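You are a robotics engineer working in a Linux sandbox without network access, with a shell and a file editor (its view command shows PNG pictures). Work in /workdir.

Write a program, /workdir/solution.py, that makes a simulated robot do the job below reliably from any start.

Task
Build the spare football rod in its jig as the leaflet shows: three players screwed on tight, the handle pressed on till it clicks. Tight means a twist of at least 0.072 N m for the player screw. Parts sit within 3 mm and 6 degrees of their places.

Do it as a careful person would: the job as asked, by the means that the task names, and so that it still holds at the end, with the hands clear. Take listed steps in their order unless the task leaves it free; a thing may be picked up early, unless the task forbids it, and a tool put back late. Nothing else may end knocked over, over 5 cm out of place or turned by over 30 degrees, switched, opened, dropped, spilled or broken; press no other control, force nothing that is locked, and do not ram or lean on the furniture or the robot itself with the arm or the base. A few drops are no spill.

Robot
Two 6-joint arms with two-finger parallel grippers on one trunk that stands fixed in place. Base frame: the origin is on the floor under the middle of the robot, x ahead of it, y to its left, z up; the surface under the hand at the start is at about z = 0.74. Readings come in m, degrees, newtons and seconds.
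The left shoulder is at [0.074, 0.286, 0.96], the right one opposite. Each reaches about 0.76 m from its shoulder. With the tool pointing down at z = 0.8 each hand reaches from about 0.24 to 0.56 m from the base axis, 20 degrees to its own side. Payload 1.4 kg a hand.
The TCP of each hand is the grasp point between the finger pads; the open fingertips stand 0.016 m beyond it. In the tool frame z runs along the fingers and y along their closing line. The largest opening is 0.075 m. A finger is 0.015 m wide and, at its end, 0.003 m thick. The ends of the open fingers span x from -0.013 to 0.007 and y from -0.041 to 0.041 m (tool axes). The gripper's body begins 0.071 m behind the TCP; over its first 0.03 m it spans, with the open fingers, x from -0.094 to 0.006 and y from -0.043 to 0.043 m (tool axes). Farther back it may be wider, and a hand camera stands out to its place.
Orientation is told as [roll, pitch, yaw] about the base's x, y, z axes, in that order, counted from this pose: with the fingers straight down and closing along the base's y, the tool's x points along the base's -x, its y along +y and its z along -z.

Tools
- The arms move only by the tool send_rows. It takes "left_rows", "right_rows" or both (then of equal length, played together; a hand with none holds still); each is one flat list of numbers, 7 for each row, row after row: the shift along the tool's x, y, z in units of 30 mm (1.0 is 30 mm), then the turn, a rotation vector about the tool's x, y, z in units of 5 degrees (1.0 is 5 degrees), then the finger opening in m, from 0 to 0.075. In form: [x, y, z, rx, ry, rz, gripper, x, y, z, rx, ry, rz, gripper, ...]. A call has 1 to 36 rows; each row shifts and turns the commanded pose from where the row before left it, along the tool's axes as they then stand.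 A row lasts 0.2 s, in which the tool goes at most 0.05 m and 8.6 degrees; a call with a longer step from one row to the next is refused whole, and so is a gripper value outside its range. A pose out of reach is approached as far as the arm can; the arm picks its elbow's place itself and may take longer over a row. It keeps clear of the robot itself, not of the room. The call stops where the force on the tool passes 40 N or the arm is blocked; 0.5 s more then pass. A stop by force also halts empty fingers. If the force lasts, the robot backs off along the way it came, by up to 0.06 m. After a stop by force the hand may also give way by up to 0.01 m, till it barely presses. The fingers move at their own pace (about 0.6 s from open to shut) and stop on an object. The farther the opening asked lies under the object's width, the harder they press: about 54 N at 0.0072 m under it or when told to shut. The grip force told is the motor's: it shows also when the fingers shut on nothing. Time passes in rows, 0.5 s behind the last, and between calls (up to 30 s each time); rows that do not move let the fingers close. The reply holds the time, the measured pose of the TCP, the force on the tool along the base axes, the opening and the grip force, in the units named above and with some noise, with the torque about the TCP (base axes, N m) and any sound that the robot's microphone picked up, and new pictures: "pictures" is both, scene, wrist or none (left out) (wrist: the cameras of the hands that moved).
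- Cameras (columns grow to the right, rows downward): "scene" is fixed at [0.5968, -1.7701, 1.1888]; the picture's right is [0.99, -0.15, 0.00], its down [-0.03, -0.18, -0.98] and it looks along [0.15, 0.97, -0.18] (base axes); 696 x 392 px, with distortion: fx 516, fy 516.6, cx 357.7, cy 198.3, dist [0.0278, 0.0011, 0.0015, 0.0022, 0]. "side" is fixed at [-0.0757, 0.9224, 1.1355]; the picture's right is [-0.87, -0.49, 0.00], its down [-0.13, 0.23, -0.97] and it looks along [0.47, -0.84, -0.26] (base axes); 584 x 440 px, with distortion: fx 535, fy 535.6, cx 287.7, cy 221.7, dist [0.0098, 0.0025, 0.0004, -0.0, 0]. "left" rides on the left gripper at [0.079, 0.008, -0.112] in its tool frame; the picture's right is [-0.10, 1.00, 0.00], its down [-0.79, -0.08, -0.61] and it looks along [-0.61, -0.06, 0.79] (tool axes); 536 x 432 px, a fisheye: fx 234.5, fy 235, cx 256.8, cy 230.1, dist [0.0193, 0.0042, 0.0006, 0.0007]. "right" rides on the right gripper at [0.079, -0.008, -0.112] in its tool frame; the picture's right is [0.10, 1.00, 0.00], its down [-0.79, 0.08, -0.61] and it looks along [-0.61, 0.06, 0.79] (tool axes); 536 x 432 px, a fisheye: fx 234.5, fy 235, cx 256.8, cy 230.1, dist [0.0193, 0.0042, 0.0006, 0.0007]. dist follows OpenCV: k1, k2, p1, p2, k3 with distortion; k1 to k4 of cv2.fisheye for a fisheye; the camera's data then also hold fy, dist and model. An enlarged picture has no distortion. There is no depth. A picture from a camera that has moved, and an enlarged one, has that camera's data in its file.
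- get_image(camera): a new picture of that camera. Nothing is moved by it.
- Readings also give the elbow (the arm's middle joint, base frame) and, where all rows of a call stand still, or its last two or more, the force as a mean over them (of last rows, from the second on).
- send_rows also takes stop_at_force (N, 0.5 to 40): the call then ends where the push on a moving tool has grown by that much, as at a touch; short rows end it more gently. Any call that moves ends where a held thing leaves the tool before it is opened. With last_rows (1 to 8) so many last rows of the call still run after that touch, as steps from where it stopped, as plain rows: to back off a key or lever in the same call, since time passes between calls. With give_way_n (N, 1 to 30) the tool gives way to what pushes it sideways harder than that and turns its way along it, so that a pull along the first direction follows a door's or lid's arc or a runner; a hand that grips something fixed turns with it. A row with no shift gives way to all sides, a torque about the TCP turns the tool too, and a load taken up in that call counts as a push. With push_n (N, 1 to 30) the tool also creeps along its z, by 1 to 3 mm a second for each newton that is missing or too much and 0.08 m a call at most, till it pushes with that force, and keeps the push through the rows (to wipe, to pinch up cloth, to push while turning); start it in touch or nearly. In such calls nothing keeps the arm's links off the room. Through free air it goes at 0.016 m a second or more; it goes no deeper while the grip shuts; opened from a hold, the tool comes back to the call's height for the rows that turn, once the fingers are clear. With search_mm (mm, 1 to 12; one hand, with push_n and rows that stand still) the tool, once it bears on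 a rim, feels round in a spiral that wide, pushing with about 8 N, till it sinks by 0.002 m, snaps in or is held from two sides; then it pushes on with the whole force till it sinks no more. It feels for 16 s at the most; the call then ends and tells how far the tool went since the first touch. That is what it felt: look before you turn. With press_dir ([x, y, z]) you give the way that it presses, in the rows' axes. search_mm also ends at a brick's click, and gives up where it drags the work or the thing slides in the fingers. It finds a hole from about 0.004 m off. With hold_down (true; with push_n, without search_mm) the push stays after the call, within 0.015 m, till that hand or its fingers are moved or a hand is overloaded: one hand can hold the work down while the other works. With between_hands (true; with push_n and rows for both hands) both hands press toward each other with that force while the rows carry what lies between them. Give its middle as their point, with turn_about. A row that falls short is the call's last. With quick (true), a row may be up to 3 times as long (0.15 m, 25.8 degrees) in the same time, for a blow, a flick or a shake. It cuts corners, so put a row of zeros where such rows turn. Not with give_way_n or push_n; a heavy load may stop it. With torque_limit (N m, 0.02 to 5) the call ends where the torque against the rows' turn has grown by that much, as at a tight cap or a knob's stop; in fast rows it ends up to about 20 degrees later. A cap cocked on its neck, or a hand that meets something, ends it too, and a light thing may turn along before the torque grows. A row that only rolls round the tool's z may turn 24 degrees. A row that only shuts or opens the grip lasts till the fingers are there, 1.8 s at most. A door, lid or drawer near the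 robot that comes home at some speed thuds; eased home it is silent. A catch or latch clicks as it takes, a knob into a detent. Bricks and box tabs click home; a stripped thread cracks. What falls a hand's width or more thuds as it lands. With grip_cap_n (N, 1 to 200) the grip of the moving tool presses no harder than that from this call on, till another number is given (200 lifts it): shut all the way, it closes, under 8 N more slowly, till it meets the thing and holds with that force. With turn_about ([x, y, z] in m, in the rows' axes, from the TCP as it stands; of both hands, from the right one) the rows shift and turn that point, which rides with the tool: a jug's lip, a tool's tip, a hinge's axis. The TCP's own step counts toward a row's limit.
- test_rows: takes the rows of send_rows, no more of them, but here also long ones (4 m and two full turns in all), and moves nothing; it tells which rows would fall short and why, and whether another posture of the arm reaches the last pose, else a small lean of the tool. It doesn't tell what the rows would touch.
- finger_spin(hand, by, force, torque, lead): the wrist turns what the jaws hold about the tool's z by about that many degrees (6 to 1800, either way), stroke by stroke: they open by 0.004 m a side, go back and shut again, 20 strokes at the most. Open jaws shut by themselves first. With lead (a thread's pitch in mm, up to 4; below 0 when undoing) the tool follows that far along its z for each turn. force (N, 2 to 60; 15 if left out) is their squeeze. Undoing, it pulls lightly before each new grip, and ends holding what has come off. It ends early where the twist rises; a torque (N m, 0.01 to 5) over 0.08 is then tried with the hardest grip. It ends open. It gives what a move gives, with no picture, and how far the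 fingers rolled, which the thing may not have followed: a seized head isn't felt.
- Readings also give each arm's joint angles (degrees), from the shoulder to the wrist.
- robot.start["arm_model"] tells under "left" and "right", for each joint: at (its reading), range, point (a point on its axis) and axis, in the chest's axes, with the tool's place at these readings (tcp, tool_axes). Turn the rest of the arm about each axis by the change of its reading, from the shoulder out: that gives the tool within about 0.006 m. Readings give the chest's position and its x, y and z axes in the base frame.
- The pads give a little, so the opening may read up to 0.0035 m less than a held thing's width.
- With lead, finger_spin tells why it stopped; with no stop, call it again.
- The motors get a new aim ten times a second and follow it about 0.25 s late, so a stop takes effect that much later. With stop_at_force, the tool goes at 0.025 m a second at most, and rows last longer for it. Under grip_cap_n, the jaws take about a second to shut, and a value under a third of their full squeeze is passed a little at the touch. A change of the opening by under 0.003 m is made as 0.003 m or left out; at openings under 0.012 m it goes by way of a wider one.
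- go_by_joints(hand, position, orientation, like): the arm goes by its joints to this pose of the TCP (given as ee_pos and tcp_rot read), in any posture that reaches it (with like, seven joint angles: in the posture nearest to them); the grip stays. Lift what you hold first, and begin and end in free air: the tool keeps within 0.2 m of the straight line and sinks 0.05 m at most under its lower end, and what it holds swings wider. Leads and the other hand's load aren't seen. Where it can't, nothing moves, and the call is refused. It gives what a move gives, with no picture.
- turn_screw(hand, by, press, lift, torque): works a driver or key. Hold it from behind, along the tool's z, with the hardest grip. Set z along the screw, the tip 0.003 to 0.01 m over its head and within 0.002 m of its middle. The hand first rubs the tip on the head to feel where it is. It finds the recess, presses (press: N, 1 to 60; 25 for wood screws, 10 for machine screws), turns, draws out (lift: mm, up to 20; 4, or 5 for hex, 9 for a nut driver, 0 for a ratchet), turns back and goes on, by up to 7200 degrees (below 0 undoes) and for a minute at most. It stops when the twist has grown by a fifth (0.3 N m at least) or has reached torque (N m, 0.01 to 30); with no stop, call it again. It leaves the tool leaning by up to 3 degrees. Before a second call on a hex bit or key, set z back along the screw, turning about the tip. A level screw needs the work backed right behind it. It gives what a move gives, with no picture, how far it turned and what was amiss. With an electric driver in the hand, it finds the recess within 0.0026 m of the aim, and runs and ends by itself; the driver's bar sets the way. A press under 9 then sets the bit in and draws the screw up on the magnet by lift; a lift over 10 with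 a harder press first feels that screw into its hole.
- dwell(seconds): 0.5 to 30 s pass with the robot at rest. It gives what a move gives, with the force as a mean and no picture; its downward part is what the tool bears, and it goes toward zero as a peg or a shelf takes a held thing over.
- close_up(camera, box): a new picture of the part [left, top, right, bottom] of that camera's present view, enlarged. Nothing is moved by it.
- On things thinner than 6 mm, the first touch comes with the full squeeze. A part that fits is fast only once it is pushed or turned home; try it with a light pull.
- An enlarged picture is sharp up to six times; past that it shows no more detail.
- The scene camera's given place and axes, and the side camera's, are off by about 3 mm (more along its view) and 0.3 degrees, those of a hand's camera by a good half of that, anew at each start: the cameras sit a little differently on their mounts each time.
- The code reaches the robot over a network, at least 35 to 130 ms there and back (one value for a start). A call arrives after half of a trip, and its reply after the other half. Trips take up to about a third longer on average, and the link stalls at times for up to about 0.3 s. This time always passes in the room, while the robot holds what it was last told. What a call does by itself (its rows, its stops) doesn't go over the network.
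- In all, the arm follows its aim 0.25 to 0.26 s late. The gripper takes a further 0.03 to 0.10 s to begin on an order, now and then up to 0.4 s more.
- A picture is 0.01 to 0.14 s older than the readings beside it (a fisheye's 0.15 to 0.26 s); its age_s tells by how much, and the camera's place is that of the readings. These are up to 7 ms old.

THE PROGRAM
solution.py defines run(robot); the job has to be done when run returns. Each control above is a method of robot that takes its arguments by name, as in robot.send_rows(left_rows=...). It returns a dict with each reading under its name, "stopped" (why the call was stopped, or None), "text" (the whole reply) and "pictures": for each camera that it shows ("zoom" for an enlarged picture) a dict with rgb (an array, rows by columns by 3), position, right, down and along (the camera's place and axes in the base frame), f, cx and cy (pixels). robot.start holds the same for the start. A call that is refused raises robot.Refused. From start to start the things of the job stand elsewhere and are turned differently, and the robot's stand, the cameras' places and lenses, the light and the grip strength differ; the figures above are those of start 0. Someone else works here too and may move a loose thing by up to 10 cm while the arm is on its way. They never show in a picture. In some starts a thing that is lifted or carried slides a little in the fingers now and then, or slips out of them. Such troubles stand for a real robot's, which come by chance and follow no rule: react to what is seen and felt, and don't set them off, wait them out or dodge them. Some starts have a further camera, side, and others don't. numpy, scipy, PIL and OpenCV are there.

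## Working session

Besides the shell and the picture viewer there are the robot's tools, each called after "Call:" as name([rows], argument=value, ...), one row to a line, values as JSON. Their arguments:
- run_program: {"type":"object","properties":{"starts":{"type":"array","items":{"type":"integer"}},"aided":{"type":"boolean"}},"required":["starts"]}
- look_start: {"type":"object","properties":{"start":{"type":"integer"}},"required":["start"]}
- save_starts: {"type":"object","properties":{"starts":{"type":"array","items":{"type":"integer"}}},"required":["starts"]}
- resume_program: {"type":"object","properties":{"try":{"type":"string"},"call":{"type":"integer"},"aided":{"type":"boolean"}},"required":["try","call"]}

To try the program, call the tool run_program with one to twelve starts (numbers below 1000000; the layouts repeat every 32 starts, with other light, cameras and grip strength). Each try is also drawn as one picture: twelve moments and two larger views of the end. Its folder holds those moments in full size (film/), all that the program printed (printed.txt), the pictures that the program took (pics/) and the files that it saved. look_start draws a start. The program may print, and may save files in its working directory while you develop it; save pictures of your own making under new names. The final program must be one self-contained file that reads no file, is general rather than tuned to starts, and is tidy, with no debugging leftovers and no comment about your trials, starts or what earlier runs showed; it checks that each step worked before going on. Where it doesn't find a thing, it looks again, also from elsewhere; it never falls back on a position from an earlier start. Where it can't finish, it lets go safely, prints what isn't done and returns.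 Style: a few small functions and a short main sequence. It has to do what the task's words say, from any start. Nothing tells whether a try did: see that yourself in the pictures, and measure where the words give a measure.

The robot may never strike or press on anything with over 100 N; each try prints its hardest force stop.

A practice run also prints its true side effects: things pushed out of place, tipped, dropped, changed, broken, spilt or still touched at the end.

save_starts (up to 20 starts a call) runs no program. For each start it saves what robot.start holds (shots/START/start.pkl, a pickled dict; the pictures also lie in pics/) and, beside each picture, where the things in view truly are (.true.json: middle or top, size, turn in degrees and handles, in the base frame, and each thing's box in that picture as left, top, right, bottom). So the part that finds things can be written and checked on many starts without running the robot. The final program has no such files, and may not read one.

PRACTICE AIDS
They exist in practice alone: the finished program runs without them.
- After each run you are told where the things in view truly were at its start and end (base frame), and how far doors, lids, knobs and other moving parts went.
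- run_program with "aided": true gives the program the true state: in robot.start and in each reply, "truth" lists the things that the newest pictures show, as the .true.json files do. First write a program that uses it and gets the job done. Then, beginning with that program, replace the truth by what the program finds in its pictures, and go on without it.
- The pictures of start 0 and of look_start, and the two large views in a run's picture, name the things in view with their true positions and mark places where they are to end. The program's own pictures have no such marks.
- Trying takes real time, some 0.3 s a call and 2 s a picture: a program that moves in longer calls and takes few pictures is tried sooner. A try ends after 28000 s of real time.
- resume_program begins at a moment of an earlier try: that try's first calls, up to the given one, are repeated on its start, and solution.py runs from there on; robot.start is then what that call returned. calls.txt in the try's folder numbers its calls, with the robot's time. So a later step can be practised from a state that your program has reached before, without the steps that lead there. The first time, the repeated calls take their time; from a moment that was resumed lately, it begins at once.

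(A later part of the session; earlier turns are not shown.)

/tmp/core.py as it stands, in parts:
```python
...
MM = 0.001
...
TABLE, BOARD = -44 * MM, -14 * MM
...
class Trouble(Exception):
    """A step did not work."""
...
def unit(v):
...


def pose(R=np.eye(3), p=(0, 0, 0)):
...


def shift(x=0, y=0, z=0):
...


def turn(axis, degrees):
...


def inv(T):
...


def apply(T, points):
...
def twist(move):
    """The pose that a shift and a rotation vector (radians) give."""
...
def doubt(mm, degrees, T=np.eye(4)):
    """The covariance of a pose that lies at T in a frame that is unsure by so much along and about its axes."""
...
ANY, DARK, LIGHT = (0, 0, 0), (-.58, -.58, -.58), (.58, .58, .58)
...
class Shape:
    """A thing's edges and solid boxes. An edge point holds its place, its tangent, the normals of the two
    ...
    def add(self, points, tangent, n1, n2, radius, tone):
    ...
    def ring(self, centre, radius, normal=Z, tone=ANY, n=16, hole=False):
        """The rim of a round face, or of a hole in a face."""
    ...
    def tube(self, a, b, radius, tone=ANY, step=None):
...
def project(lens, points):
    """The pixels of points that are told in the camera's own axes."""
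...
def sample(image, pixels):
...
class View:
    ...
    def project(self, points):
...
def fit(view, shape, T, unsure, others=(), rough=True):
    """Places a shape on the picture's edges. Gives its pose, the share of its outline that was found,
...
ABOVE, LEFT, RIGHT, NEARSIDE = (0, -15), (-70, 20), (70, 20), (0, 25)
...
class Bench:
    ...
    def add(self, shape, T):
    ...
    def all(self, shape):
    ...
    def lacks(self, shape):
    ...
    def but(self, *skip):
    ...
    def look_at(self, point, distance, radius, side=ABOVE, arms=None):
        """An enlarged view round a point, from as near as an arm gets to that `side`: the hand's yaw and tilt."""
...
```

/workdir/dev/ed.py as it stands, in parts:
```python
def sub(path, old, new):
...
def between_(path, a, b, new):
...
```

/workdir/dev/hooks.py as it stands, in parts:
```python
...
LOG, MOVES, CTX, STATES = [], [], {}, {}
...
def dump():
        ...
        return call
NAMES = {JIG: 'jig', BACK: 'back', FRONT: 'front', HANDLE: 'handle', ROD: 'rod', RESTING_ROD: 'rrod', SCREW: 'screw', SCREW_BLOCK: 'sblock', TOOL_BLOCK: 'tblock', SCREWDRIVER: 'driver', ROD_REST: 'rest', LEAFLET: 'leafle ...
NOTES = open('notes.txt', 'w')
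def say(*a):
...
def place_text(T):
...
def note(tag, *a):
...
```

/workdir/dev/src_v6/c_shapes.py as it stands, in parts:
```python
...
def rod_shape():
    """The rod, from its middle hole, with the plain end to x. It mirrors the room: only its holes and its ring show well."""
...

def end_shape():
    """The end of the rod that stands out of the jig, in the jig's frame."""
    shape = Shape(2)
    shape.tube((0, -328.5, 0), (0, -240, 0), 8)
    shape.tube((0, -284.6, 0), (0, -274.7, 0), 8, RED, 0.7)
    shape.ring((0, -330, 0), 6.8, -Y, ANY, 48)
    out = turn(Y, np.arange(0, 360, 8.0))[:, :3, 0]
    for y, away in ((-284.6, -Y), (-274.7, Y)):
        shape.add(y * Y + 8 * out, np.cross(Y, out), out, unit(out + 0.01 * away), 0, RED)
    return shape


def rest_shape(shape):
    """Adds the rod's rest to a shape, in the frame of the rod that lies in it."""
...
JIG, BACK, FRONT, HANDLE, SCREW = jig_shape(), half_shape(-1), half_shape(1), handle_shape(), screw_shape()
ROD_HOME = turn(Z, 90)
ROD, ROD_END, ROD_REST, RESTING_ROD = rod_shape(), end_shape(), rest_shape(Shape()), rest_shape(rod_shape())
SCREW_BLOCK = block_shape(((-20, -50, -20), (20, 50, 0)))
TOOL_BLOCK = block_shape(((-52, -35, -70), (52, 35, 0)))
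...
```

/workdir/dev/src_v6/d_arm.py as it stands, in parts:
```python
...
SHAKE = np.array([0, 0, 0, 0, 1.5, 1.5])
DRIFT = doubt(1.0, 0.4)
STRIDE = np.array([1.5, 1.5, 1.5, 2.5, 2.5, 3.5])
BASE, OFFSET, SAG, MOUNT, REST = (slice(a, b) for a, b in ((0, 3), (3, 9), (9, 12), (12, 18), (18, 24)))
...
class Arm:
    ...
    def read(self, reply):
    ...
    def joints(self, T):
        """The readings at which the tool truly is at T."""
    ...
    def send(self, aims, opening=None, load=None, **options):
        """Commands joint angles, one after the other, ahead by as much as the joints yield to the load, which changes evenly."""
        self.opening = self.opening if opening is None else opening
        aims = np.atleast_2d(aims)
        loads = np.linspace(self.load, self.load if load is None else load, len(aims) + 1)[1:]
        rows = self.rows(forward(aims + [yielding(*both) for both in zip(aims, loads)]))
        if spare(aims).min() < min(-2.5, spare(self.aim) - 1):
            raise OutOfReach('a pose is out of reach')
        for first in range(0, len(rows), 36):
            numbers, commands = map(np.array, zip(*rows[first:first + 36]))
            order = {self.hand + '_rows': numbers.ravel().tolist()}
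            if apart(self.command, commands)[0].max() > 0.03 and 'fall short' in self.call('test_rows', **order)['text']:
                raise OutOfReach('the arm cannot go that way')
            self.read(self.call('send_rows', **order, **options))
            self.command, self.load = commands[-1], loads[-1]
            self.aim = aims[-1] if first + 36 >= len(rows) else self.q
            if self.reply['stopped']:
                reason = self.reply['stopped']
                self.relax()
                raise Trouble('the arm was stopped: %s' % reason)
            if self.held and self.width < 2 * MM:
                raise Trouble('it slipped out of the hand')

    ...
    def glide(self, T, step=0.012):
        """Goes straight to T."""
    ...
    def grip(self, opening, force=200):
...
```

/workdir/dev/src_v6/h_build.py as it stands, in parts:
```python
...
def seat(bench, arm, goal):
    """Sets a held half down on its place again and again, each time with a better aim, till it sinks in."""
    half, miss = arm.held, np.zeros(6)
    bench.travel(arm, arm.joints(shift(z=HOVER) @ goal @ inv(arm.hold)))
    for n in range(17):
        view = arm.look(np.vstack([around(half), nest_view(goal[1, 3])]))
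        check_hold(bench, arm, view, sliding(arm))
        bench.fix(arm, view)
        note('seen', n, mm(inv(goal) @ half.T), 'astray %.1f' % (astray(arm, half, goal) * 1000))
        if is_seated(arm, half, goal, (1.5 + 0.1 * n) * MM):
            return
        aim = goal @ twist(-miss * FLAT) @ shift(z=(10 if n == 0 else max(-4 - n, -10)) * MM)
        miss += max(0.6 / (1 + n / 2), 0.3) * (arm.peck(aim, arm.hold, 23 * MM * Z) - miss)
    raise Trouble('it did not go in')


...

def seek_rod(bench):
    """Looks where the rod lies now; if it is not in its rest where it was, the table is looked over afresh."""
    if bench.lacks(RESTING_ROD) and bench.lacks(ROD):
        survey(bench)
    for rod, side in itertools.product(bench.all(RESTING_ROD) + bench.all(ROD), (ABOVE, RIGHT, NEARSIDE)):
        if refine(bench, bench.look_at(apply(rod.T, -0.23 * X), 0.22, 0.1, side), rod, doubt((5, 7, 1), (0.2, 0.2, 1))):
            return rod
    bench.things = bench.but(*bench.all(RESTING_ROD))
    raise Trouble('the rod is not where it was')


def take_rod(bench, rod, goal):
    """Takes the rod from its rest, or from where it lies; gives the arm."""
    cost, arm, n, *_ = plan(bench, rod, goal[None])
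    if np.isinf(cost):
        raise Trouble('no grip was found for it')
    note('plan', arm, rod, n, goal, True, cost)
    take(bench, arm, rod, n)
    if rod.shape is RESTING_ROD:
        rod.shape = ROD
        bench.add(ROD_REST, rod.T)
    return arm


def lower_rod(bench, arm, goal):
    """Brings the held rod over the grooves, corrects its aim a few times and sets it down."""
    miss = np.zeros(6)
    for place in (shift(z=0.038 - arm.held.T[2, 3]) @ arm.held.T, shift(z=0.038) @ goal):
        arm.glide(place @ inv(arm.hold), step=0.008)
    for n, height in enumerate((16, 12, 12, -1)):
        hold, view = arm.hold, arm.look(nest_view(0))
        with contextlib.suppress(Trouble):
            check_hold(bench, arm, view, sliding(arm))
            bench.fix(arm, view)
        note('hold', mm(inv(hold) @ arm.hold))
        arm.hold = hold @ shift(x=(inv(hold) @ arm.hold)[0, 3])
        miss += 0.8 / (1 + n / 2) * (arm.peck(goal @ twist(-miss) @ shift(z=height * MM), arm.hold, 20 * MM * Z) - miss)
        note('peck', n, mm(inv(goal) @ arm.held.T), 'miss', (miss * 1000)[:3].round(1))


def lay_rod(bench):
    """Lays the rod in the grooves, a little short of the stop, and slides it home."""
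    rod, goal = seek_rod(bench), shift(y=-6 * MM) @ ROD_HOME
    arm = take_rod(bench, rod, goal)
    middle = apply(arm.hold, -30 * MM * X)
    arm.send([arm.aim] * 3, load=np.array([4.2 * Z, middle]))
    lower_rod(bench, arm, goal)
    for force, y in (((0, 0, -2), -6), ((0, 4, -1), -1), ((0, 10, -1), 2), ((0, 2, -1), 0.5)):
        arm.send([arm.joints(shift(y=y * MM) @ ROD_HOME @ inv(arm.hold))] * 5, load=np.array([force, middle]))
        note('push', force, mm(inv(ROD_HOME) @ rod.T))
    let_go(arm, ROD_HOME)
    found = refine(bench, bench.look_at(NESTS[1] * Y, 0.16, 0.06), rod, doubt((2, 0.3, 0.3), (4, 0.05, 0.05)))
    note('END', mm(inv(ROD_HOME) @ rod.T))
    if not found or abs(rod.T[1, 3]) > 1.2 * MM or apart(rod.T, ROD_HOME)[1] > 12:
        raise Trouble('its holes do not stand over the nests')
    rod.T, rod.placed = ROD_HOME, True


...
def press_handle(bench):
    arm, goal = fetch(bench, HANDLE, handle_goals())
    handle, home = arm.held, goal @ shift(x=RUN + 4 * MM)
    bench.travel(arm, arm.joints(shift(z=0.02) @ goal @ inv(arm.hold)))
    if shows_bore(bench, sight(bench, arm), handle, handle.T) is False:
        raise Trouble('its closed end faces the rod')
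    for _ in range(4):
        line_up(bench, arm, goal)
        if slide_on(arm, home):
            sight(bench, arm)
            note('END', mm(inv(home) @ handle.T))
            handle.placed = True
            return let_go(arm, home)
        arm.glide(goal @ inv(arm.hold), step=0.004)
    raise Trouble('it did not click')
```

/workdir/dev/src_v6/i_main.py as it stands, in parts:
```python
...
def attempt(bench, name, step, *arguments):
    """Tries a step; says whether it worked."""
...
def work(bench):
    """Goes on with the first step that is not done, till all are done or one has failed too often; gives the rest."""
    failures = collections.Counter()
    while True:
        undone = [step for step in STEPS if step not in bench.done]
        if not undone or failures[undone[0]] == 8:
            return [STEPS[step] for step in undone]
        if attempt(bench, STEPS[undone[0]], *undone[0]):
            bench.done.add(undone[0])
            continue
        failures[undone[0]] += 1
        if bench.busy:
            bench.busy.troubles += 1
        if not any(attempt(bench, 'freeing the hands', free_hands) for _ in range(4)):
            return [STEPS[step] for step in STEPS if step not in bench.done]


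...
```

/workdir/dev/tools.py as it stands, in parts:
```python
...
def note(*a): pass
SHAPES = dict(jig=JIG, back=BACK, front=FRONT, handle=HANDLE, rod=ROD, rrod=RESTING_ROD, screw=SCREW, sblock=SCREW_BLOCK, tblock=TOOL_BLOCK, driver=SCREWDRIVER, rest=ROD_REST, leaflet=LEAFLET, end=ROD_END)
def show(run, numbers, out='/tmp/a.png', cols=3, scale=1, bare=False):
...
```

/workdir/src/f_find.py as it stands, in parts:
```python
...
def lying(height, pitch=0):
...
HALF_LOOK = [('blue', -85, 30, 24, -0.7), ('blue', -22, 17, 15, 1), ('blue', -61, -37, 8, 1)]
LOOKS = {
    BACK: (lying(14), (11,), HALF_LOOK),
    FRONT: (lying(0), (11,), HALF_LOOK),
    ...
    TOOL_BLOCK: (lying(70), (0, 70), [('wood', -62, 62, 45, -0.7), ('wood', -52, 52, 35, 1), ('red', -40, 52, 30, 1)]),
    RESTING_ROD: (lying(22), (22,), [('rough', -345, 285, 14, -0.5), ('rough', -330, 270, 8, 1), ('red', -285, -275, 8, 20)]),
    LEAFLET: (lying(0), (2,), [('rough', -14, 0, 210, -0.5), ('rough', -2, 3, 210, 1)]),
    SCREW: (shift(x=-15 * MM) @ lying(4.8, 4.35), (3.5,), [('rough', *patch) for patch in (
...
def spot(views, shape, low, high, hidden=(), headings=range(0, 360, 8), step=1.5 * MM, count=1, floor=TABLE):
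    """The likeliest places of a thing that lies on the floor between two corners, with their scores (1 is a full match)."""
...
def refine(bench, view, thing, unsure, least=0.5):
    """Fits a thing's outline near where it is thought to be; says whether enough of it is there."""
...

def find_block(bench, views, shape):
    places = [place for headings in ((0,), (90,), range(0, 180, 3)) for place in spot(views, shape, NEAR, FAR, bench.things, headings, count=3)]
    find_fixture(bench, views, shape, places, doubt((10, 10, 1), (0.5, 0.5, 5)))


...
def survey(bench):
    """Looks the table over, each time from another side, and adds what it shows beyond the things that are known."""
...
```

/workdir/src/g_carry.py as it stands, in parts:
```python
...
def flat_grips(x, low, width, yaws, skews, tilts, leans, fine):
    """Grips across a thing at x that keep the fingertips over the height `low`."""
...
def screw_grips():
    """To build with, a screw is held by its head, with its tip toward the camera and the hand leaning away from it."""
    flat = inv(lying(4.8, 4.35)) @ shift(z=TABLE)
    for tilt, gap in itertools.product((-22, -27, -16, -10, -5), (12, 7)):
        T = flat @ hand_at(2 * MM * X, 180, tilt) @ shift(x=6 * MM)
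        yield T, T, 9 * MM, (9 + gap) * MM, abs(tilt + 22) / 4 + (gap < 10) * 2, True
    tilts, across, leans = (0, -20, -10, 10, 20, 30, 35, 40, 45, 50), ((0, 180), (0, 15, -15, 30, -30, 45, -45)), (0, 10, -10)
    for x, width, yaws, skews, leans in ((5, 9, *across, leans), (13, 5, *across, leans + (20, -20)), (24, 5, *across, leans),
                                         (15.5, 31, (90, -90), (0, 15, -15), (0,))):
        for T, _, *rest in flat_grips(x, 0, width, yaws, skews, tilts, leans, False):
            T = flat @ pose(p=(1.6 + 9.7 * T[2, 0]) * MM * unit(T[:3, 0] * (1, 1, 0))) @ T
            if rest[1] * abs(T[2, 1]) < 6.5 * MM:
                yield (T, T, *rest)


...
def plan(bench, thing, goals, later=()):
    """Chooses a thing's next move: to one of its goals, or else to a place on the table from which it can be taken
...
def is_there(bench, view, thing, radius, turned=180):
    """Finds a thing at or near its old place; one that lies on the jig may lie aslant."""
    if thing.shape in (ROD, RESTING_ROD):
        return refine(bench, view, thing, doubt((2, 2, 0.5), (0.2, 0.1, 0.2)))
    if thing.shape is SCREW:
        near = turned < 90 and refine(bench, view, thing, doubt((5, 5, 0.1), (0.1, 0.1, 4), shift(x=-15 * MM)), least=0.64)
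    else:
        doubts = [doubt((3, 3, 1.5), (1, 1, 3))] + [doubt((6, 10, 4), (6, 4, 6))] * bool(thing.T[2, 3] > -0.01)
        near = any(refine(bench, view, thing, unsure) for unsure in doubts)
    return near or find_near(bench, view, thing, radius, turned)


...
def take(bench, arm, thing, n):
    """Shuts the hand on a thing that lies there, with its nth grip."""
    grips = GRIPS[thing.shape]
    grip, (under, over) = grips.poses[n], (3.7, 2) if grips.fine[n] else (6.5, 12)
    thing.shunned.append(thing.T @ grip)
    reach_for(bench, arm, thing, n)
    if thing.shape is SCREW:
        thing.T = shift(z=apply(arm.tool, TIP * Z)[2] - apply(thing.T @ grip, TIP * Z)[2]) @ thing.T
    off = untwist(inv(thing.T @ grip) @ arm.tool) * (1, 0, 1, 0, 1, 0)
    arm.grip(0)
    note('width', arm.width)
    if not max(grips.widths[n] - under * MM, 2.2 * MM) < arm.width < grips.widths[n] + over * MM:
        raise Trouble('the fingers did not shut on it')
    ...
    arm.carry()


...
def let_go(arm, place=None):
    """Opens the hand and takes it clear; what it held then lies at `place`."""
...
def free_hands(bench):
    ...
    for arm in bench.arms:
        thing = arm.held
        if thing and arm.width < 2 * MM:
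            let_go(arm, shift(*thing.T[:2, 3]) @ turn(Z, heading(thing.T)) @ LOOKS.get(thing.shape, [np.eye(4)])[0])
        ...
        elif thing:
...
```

```bash
cd /workdir; python3 - <<'E'
exec(open('/workdir/dev/ed.py').read())
# a rod that has left its rest
sub('src/c_shapes.py', '''def end_shape():
''', '''def tube_shape(shape):
    """Adds the whole length of the rod's outline to a shape."""
    shape.tube((-328, 0, 0), (268, 0, 0), 8, ANY, 4)
    for x, away in ((-330, -X), (270, X)):
        shape.ring((x, 0, 0), 6.8, away)
    return shape


def end_shape():
''')
sub('src/c_shapes.py', '''ROD, ROD_END, ROD_REST, RESTING_ROD = rod_shape(), end_shape(), rest_shape(Shape()), rest_shape(rod_shape())
''', '''ROD, ROD_END, ROD_REST = rod_shape(), end_shape(), rest_shape(Shape())
RESTING_ROD, LOOSE_ROD = rest_shape(rod_shape()), tube_shape(rod_shape())
''')
sub('src/f_find.py', '''LOOKS = {
''', '''ROD_LOOK = [('rough', -345, 285, 14, -0.5), ('rough', -330, 270, 8, 1), ('red', -285, -275, 8, 20)]
LOOKS = {
''')
sub('src/f_find.py', '''    RESTING_ROD: (lying(22), (22,), [('rough', -345, 285, 14, -0.5), ('rough', -330, 270, 8, 1), ('red', -285, -275, 8, 20)]),
''', '''    RESTING_ROD: (lying(22), (22,), ROD_LOOK),
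    LOOSE_ROD: (lying(8), (8,), ROD_LOOK),
''')
sub('src/f_find.py', '''def find_block(''', '''def fit_through(views, shape, T, unsure, others):
    """Fits an outline in one view after the other; gives the mean share that was found, and the pose."""
    shares = []
    for view in views * 2:
        T, share, information = fit(view, shape, T, unsure, others)
        unsure = np.linalg.inv(np.linalg.inv(unsure) + information / 16) + doubt(0.7, 0.1)
        shares.append(share)
    note('through', place_text(T), np.round(shares, 2))
    return np.mean(shares[len(views):]), T


def find_roll(bench, rod):
    """Learns how far a rod has rolled: its middle hole shows as a dark spot in its mirror."""
    rolls, dark = np.arange(-90, 270, 3.0), 0
    outward = turn(X, rolls)[:, :3, 2]
    skin = apply(rod.T, 8 * MM * outward + np.array([-6, -1, 1, 6])[:, None, None] * MM * X)
    for side in (ABOVE, NEARSIDE, RIGHT):
        view = bench.look_at(rod.T[:3, 3], 0.16, 0.05, side)
        light = np.log(sample(cv2.GaussianBlur(view.rgb, (0, 0), 1.5), view.project(skin)).mean(-1) + 12)
        facing = outward @ rod.T[:3, :3].T @ unit(view.eye[:3, 3] - rod.T[:3, 3]) > 0.2
        dark += facing * (light[::3].mean(0) - light[1:3].mean(0))
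    dark = sum(np.roll(dark[:60] + dark[60:], step) for step in range(-6, 7))
    note('roll', rolls[dark.argmax()], dark[::3].round())
    rod.T = rod.T @ turn(X, rolls[dark.argmax()])


def find_loose_rod(bench, rod):
    """Finds the rod after it has left the hand: on the table, in its rest, in the grooves or on the halves."""
    spots = ((-0.25, ABOVE), (-0.25, NEARSIDE), (-0.25, RIGHT), (0, ABOVE), (0.2, ABOVE), (0.2, NEARSIDE))
    views = [bench.look_at(np.array([0.05, y, BOARD]), 0.3, 0.16, side) for y, side in spots]
    places = [T for floor in (TABLE, -30 * MM, -8 * MM, 0) for _, T in
              spot(views, LOOSE_ROD, np.array([-0.15, -0.1]), np.array([0.25, 0.2]), (), np.arange(80, 100, 0.5), floor=floor)]
    share, T = max((fit_through(views, LOOSE_ROD, T, doubt(4, (0.1, 1, 1)), bench.but(rod)) for T in places), key=lambda f: f[0])
    if share < 0.45:
        raise Trouble('the rod was not found')
    rod.T = T
    find_roll(bench, rod)


def find_block(''')
between_('src/h_build.py', 'def seek_rod', 'def lower_rod', '''def seek_rod(bench):
    """Looks where the rod lies now; if it is not in its rest where it was, the table is looked over afresh."""
    for rod in bench.all(ROD):
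        find_loose_rod(bench, rod)
        return rod
    if bench.lacks(RESTING_ROD):
        survey(bench)
    for rod, side in itertools.product(bench.all(RESTING_ROD), (ABOVE, RIGHT, NEARSIDE)):
        if refine(bench, bench.look_at(apply(rod.T, -0.23 * X), 0.22, 0.1, side), rod, doubt((5, 7, 1), (0.2, 0.2, 1))):
            return rod
    bench.things = bench.but(*bench.all(RESTING_ROD))
    raise Trouble('the rod is not where it was')


def take_rod(bench, rod):
    """Takes the rod up. Gives the arm and the rod's pose in the grooves, with its holes as far up as one grip can roll them."""
    roll = np.degrees(np.arctan2(rod.T[2, 1], rod.T[2, 2]))
    for home in ROD_HOME @ turn(X, roll * np.array([0, 0.35, 0.7, 1])):
        cost, arm, n, *_ = plan(bench, rod, home[None])
        if np.isfinite(cost):
            note('plan', arm, rod, n, home, True, cost)
            take(bench, arm, rod, n)
            if rod.shape is RESTING_ROD:
                rod.shape = ROD
                bench.add(ROD_REST, rod.T)
            return arm, home
    raise Trouble('no grip was found for it')


''')
sub('src/h_build.py', '''    rod, goal = seek_rod(bench), shift(y=-6 * MM) @ ROD_HOME
    arm = take_rod(bench, rod, goal)
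''', '''    rod = seek_rod(bench)
    arm, home = take_rod(bench, rod)
''')
sub('src/h_build.py', '''    lower_rod(bench, arm, goal)
    for force''', '''    lower_rod(bench, arm, shift(y=-6 * MM) @ home)
    for force''')
sub('src/h_build.py', "arm.joints(shift(y=y * MM) @ ROD_HOME @ inv(arm.hold))", "arm.joints(shift(y=y * MM) @ home @ inv(arm.hold))")
sub('src/h_build.py', "    let_go(arm, ROD_HOME)\n", "    let_go(arm, home)\n")
sub('src/h_build.py', "aim = goal", "aim = goal") if False else None
sub('src/h_build.py', "goal @ twist(-miss) @ shift(z=height * MM), arm.hold", "shift(z=height * MM) @ goal @ twist(-miss), arm.hold")
sub('src/g_carry.py', '''        return refine(bench, view, thing, doubt((2, 2, 0.5), (0.2, 0.1, 0.2)))''', '''        return thing.shape is RESTING_ROD and refine(bench, view, thing, doubt((2, 2, 0.5), (0.2, 0.1, 0.2)))''')
# screws: close in two steps, accept a hold on the shank
sub('src/g_carry.py', '''    if thing.shape is SCREW:
        thing.T = shift(z=apply''', '''    if thing.shape is SCREW:
        if not grips.fine[n]:
            arm.grip(max(grips.widths[n] + 5 * MM, 13 * MM))
        thing.T = shift(z=apply''')
sub('src/g_carry.py', "(3.7, 2) if grips.fine[n] else (6.5, 12)", "(3.7, 2) if grips.fine[n] else (7.5, 12)")
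sub('src/g_carry.py', "max(grips.widths[n] - under * MM, 2.2 * MM) <", "max(grips.widths[n] - under * MM, 1.2 * EMPTY) <")
sub('src/g_carry.py', "if thing and arm.width < 2 * MM:", "if thing and arm.width < EMPTY:")
sub('src/d_arm.py', "if self.held and self.width < 2 * MM:", "if self.held and self.width < EMPTY:")
sub('src/d_arm.py', "DRIFT = doubt(1.0, 0.4)\n", "DRIFT, EMPTY = doubt(1.0, 0.4), 1.5 * MM\n")
sub('src/g_carry.py', "                yield (T, T, *rest)", "                yield T, T, width, opening, cost + 15 * abs(T[2, 1]), False")
sub('src/g_carry.py', "for T, _, *rest in flat_grips(x, 0, width,", "for T, _, width, opening, cost, _ in flat_grips(x, 0, thickness,")
sub('src/g_carry.py', "for x, width, yaws, skews, leans in", "for x, thickness, yaws, skews, leans in")
sub('src/g_carry.py', "if rest[1] * abs(T[2, 1]) < 6.5 * MM:", "if opening * abs(T[2, 1]) < 6.5 * MM:")
sub('src/i_main.py', "failures[undone[0]] == 8", "failures[undone[0]] == 12")
E
sed -i "s/ROD_END: 'end'}/ROD_END: 'end', LOOSE_ROD: 'lrod'}/" dev/hooks.py; sed -i "s/end=ROD_END)/end=ROD_END, lrod=LOOSE_ROD)/" dev/tools.py
cat > dev/e_rod.py <<'E'

def rod_truth(bench):
    t = {t['name']: t for t in CTX['robot'].truth or [] if 'centre' in t}
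    say('TRUTH', [(n, t[n]['centre'], t[n].get('yaw')) for n in t if 'rod' in n and 'handle' not in n and 'leaflet' not in n])
def experiment(bench):
    for x, z, roll in ((None, 30, 0), (0, 30, 0), (70, 30, 0), (25, 25, 0), (-25, 25, 0), (0, 0, 0)):
        say('DROP AT', x, z)
        try:
            rod = seek_rod(bench); say('FOUND', place_text(rod.T)); rod_truth(bench)
            arm, home = take_rod(bench, rod)
            arm.send([arm.aim] * 3, load=np.array([4.2 * Z, apply(arm.hold, -30 * MM * X)]))
            arm.glide(shift(z=0.038 - rod.T[2, 3]) @ rod.T @ inv(arm.hold), step=0.008)
            if z == 0:
                break
            if x is not None:
                arm.glide(shift(x * MM, -6 * MM, 0.038) @ home @ inv(arm.hold), step=0.008)
                arm.glide(shift(x * MM, -6 * MM, z * MM) @ home @ inv(arm.hold), step=0.008)
            let_go(arm)
        except Trouble as t:
            say('TROUBLE', t); attempt(bench, 'free', free_hands)
        dump()
    attempt(bench, 'free', free_hands)
    CTX['until'] = 7
    work(bench)
E
python3 mkstate.py 042_start39 6; ./build.sh dev/hooks.py dev/state.py dev/e_rod.py; python3 dev/t_awk.py 2>&1 | tail -13
```

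```text
call 239
038_start9  B 2/4 0/2 0/1 F 0/0 0/0 0/0 S 4/5 2/4 11/14 H 0/0
039_start10  B 0/1 0/2 0/1 F 0/0 0/2 2/3 S 4/6 2/4 14/18 H 10/14
039_start12  B 0/1 0/2 0/2 F 0/0 2/2 0/2 S 2/3 2/4 2/3 H 0/0
039_start13  B 0/1 0/2 0/2 F 0/0 0/0 0/0 S 0/2 3/5 2/3 H 0/0
039_start14  B 0/0 0/0 0/0 F 0/0 0/0 0/0 S 0/2 18/21 8/11
039_start15  B 0/0 0/0 2/2 F 0/2 0/0 2/2 S 0/2 0/2
039_start16  B 0/2 0/0 3/4
039_start17  B 0/0 0/2 0/2 F 0/2 0/0 0/1 S 3/4 3/4 8/13
039_start18  B 0/2 0/2 0/2 F 2/2 0/2 0/0 S 2/3 2/3 0/2 H 0/0
039_start19  B 0/2 0/0 0/2 F 0/0 0/0 2/2 S 0/2 2/3 99/99
039_start20  B 0/0 0/0 0/2 F 0/0 0/2 0/2 S 3/4 17/20 18/20 H 0/0
039_start21  B 0/2 0/1 0/2 F 0/0 0/0 0/2 S 5/8 3/4 2/3 H 2/2
039_start6  B 0/2 0/0 0/0 F 0/1 0/2 0/2 S 2/4 0/2 12/15 H 5/7
```

```bash
cd /workdir && ls && wc -l src/*.py && cat dev/e_rod.py
```

```text
build.sh
dev
mkstate.py
mont.py
n.sh
pics
runs
shots
show.py
solution.py
src
start0
   163 src/a_geometry.py
   205 src/b_vision.py
   176 src/c_shapes.py
   248 src/d_arm.py
   133 src/e_bench.py
   292 src/f_find.py
   363 src/g_carry.py
   436 src/h_build.py
    54 src/i_main.py
  2070 total

def rod_truth(bench):
    t = {t['name']: t for t in CTX['robot'].truth or [] if 'centre' in t}
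    say('TRUTH', [(n, t[n]['centre'], t[n].get('yaw')) for n in t if 'rod' in n and 'handle' not in n and 'leaflet' not in n])
def experiment(bench):
    for x, z, roll in ((None, 30, 0), (0, 30, 0), (70, 30, 0), (25, 25, 0), (-25, 25, 0), (0, 0, 0)):
        say('DROP AT', x, z)
        try:
            rod = seek_rod(bench); say('FOUND', place_text(rod.T)); rod_truth(bench)
            arm, home = take_rod(bench, rod)
            arm.send([arm.aim] * 3, load=np.array([4.2 * Z, apply(arm.hold, -30 * MM * X)]))
            arm.glide(shift(z=0.038 - rod.T[2, 3]) @ rod.T @ inv(arm.hold), step=0.008)
            if z == 0:
                break
            if x is not None:
                arm.glide(shift(x * MM, -6 * MM, 0.038) @ home @ inv(arm.hold), step=0.008)
                arm.glide(shift(x * MM, -6 * MM, z * MM) @ home @ inv(arm.hold), step=0.008)
            let_go(arm)
        except Trouble as t:
            say('TROUBLE', t); attempt(bench, 'free', free_hands)
        dump()
    attempt(bench, 'free', free_hands)
    CTX['until'] = 7
    work(bench)
```

Call:
resume_program(try="042_start39", call=239, aided=true)

```text
start 39: the program ran to its end; ended at 789 s after 196 calls; force stops 0; side effects: rod tube is still touched; picture: runs/043_start39/film.png
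truly, at the start (base frame, m): drilled steel rod middle [0.605, 0.24, 0.762], turned 90.0 degrees; player back half middle [0.33, 0.541, 0.749], turned 0.0 degrees; player front half middle [0.356, 0.115, 0.747], turned -10.0 degrees; player back half middle [0.377, 0.261, 0.749], turned -17.0 degrees; player front half middle [0.365, -0.02, 0.747], turned -9.0 degrees; player back half middle [0.655, 0.168, 0.749], turned -180.0 degrees; player front half middle [0.368, -0.337, 0.747], turned -151.0 degrees; player screw middle [0.305, -0.142, 0.743], turned -69.0 degrees; player screw middle [0.502, -0.105, 0.743], turned 7.0 degrees; rod handle middle [0.593, -0.158, 0.756], turned -73.0 degrees; screw block middle [0.435, -0.14, 0.75], turned -90.0 degrees; electric cross screwdriver middle [0.55, -0.291, 0.899], turned 0.0 degrees; cross screwdriver middle [0.477, 0.537, 0.755], turned 20.0 degrees; way bar (green end pushed in: it drives in; red: o middle [0.55, -0.295, 0.848], slid to 0.005 (shut -0.005, open 0.005); electric cross screwdriver shaft middle [0.55, -0.29, 0.795], turned to -0.0 degrees (shut 0.0, open 360.0); tool block middle [0.55, -0.29, 0.775], turned 0.0 degrees
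truly, at the end (base frame, m): drilled steel rod middle [0.497, 0.383, 0.936], turned -170.0 degrees; player back half middle [0.475, 0.38, 0.779], turned -90.0 degrees; player front half middle [0.356, 0.115, 0.747], turned -10.0 degrees; player back half middle [0.475, 0.001, 0.779], turned -90.0 degrees; player front half middle [0.365, -0.02, 0.747], turned -9.0 degrees; player back half middle [0.475, 0.191, 0.779], turned -90.0 degrees; player front half middle [0.368, -0.337, 0.747], turned -151.0 degrees; player screw middle [0.305, -0.142, 0.743], turned -69.0 degrees; player screw middle [0.38, -0.132, 0.743], turned -137.0 degrees; player screw middle [0.649, -0.056, 0.743], turned -115.0 degrees; rod handle middle [0.593, -0.158, 0.756], turned -73.0 degrees; cross screwdriver middle [0.477, 0.537, 0.755], turned 20.0 degrees; rod rest middle [0.613, 0.24, 0.751], turned -89.0 degrees; electric cross screwdriver middle [0.55, -0.291, 0.899], turned 0.0 degrees; way bar (green end pushed in: it drives in; red: o middle [0.55, -0.295, 0.848], slid to 0.005 (shut -0.005, open 0.005); spare rod leaflet middle [0.816, 0.098, 0.873], turned -96.0 degrees
truly, parts that move: way bar (green end pushed in: it drives in; red: o slides from -5 (shut) to 5 (open) mm: 5 at the start, 5 to 5 on the way, 5 at the end; electric cross screwdriver shaft turns from 0 (shut) to 360 (open) degrees: -0 at the start, -0 to -0 on the way, -0 at the end
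free: no clear way was found
free: no clear way was found
free: no clear way was found
free: no clear way was found
free: no clear way was found
the rod: no clear way was found
freeing the hands: no clear way was found
freeing the hands: no clear way was found
freeing the hands: no clear way was found
freeing the hands: no clear way was found
```

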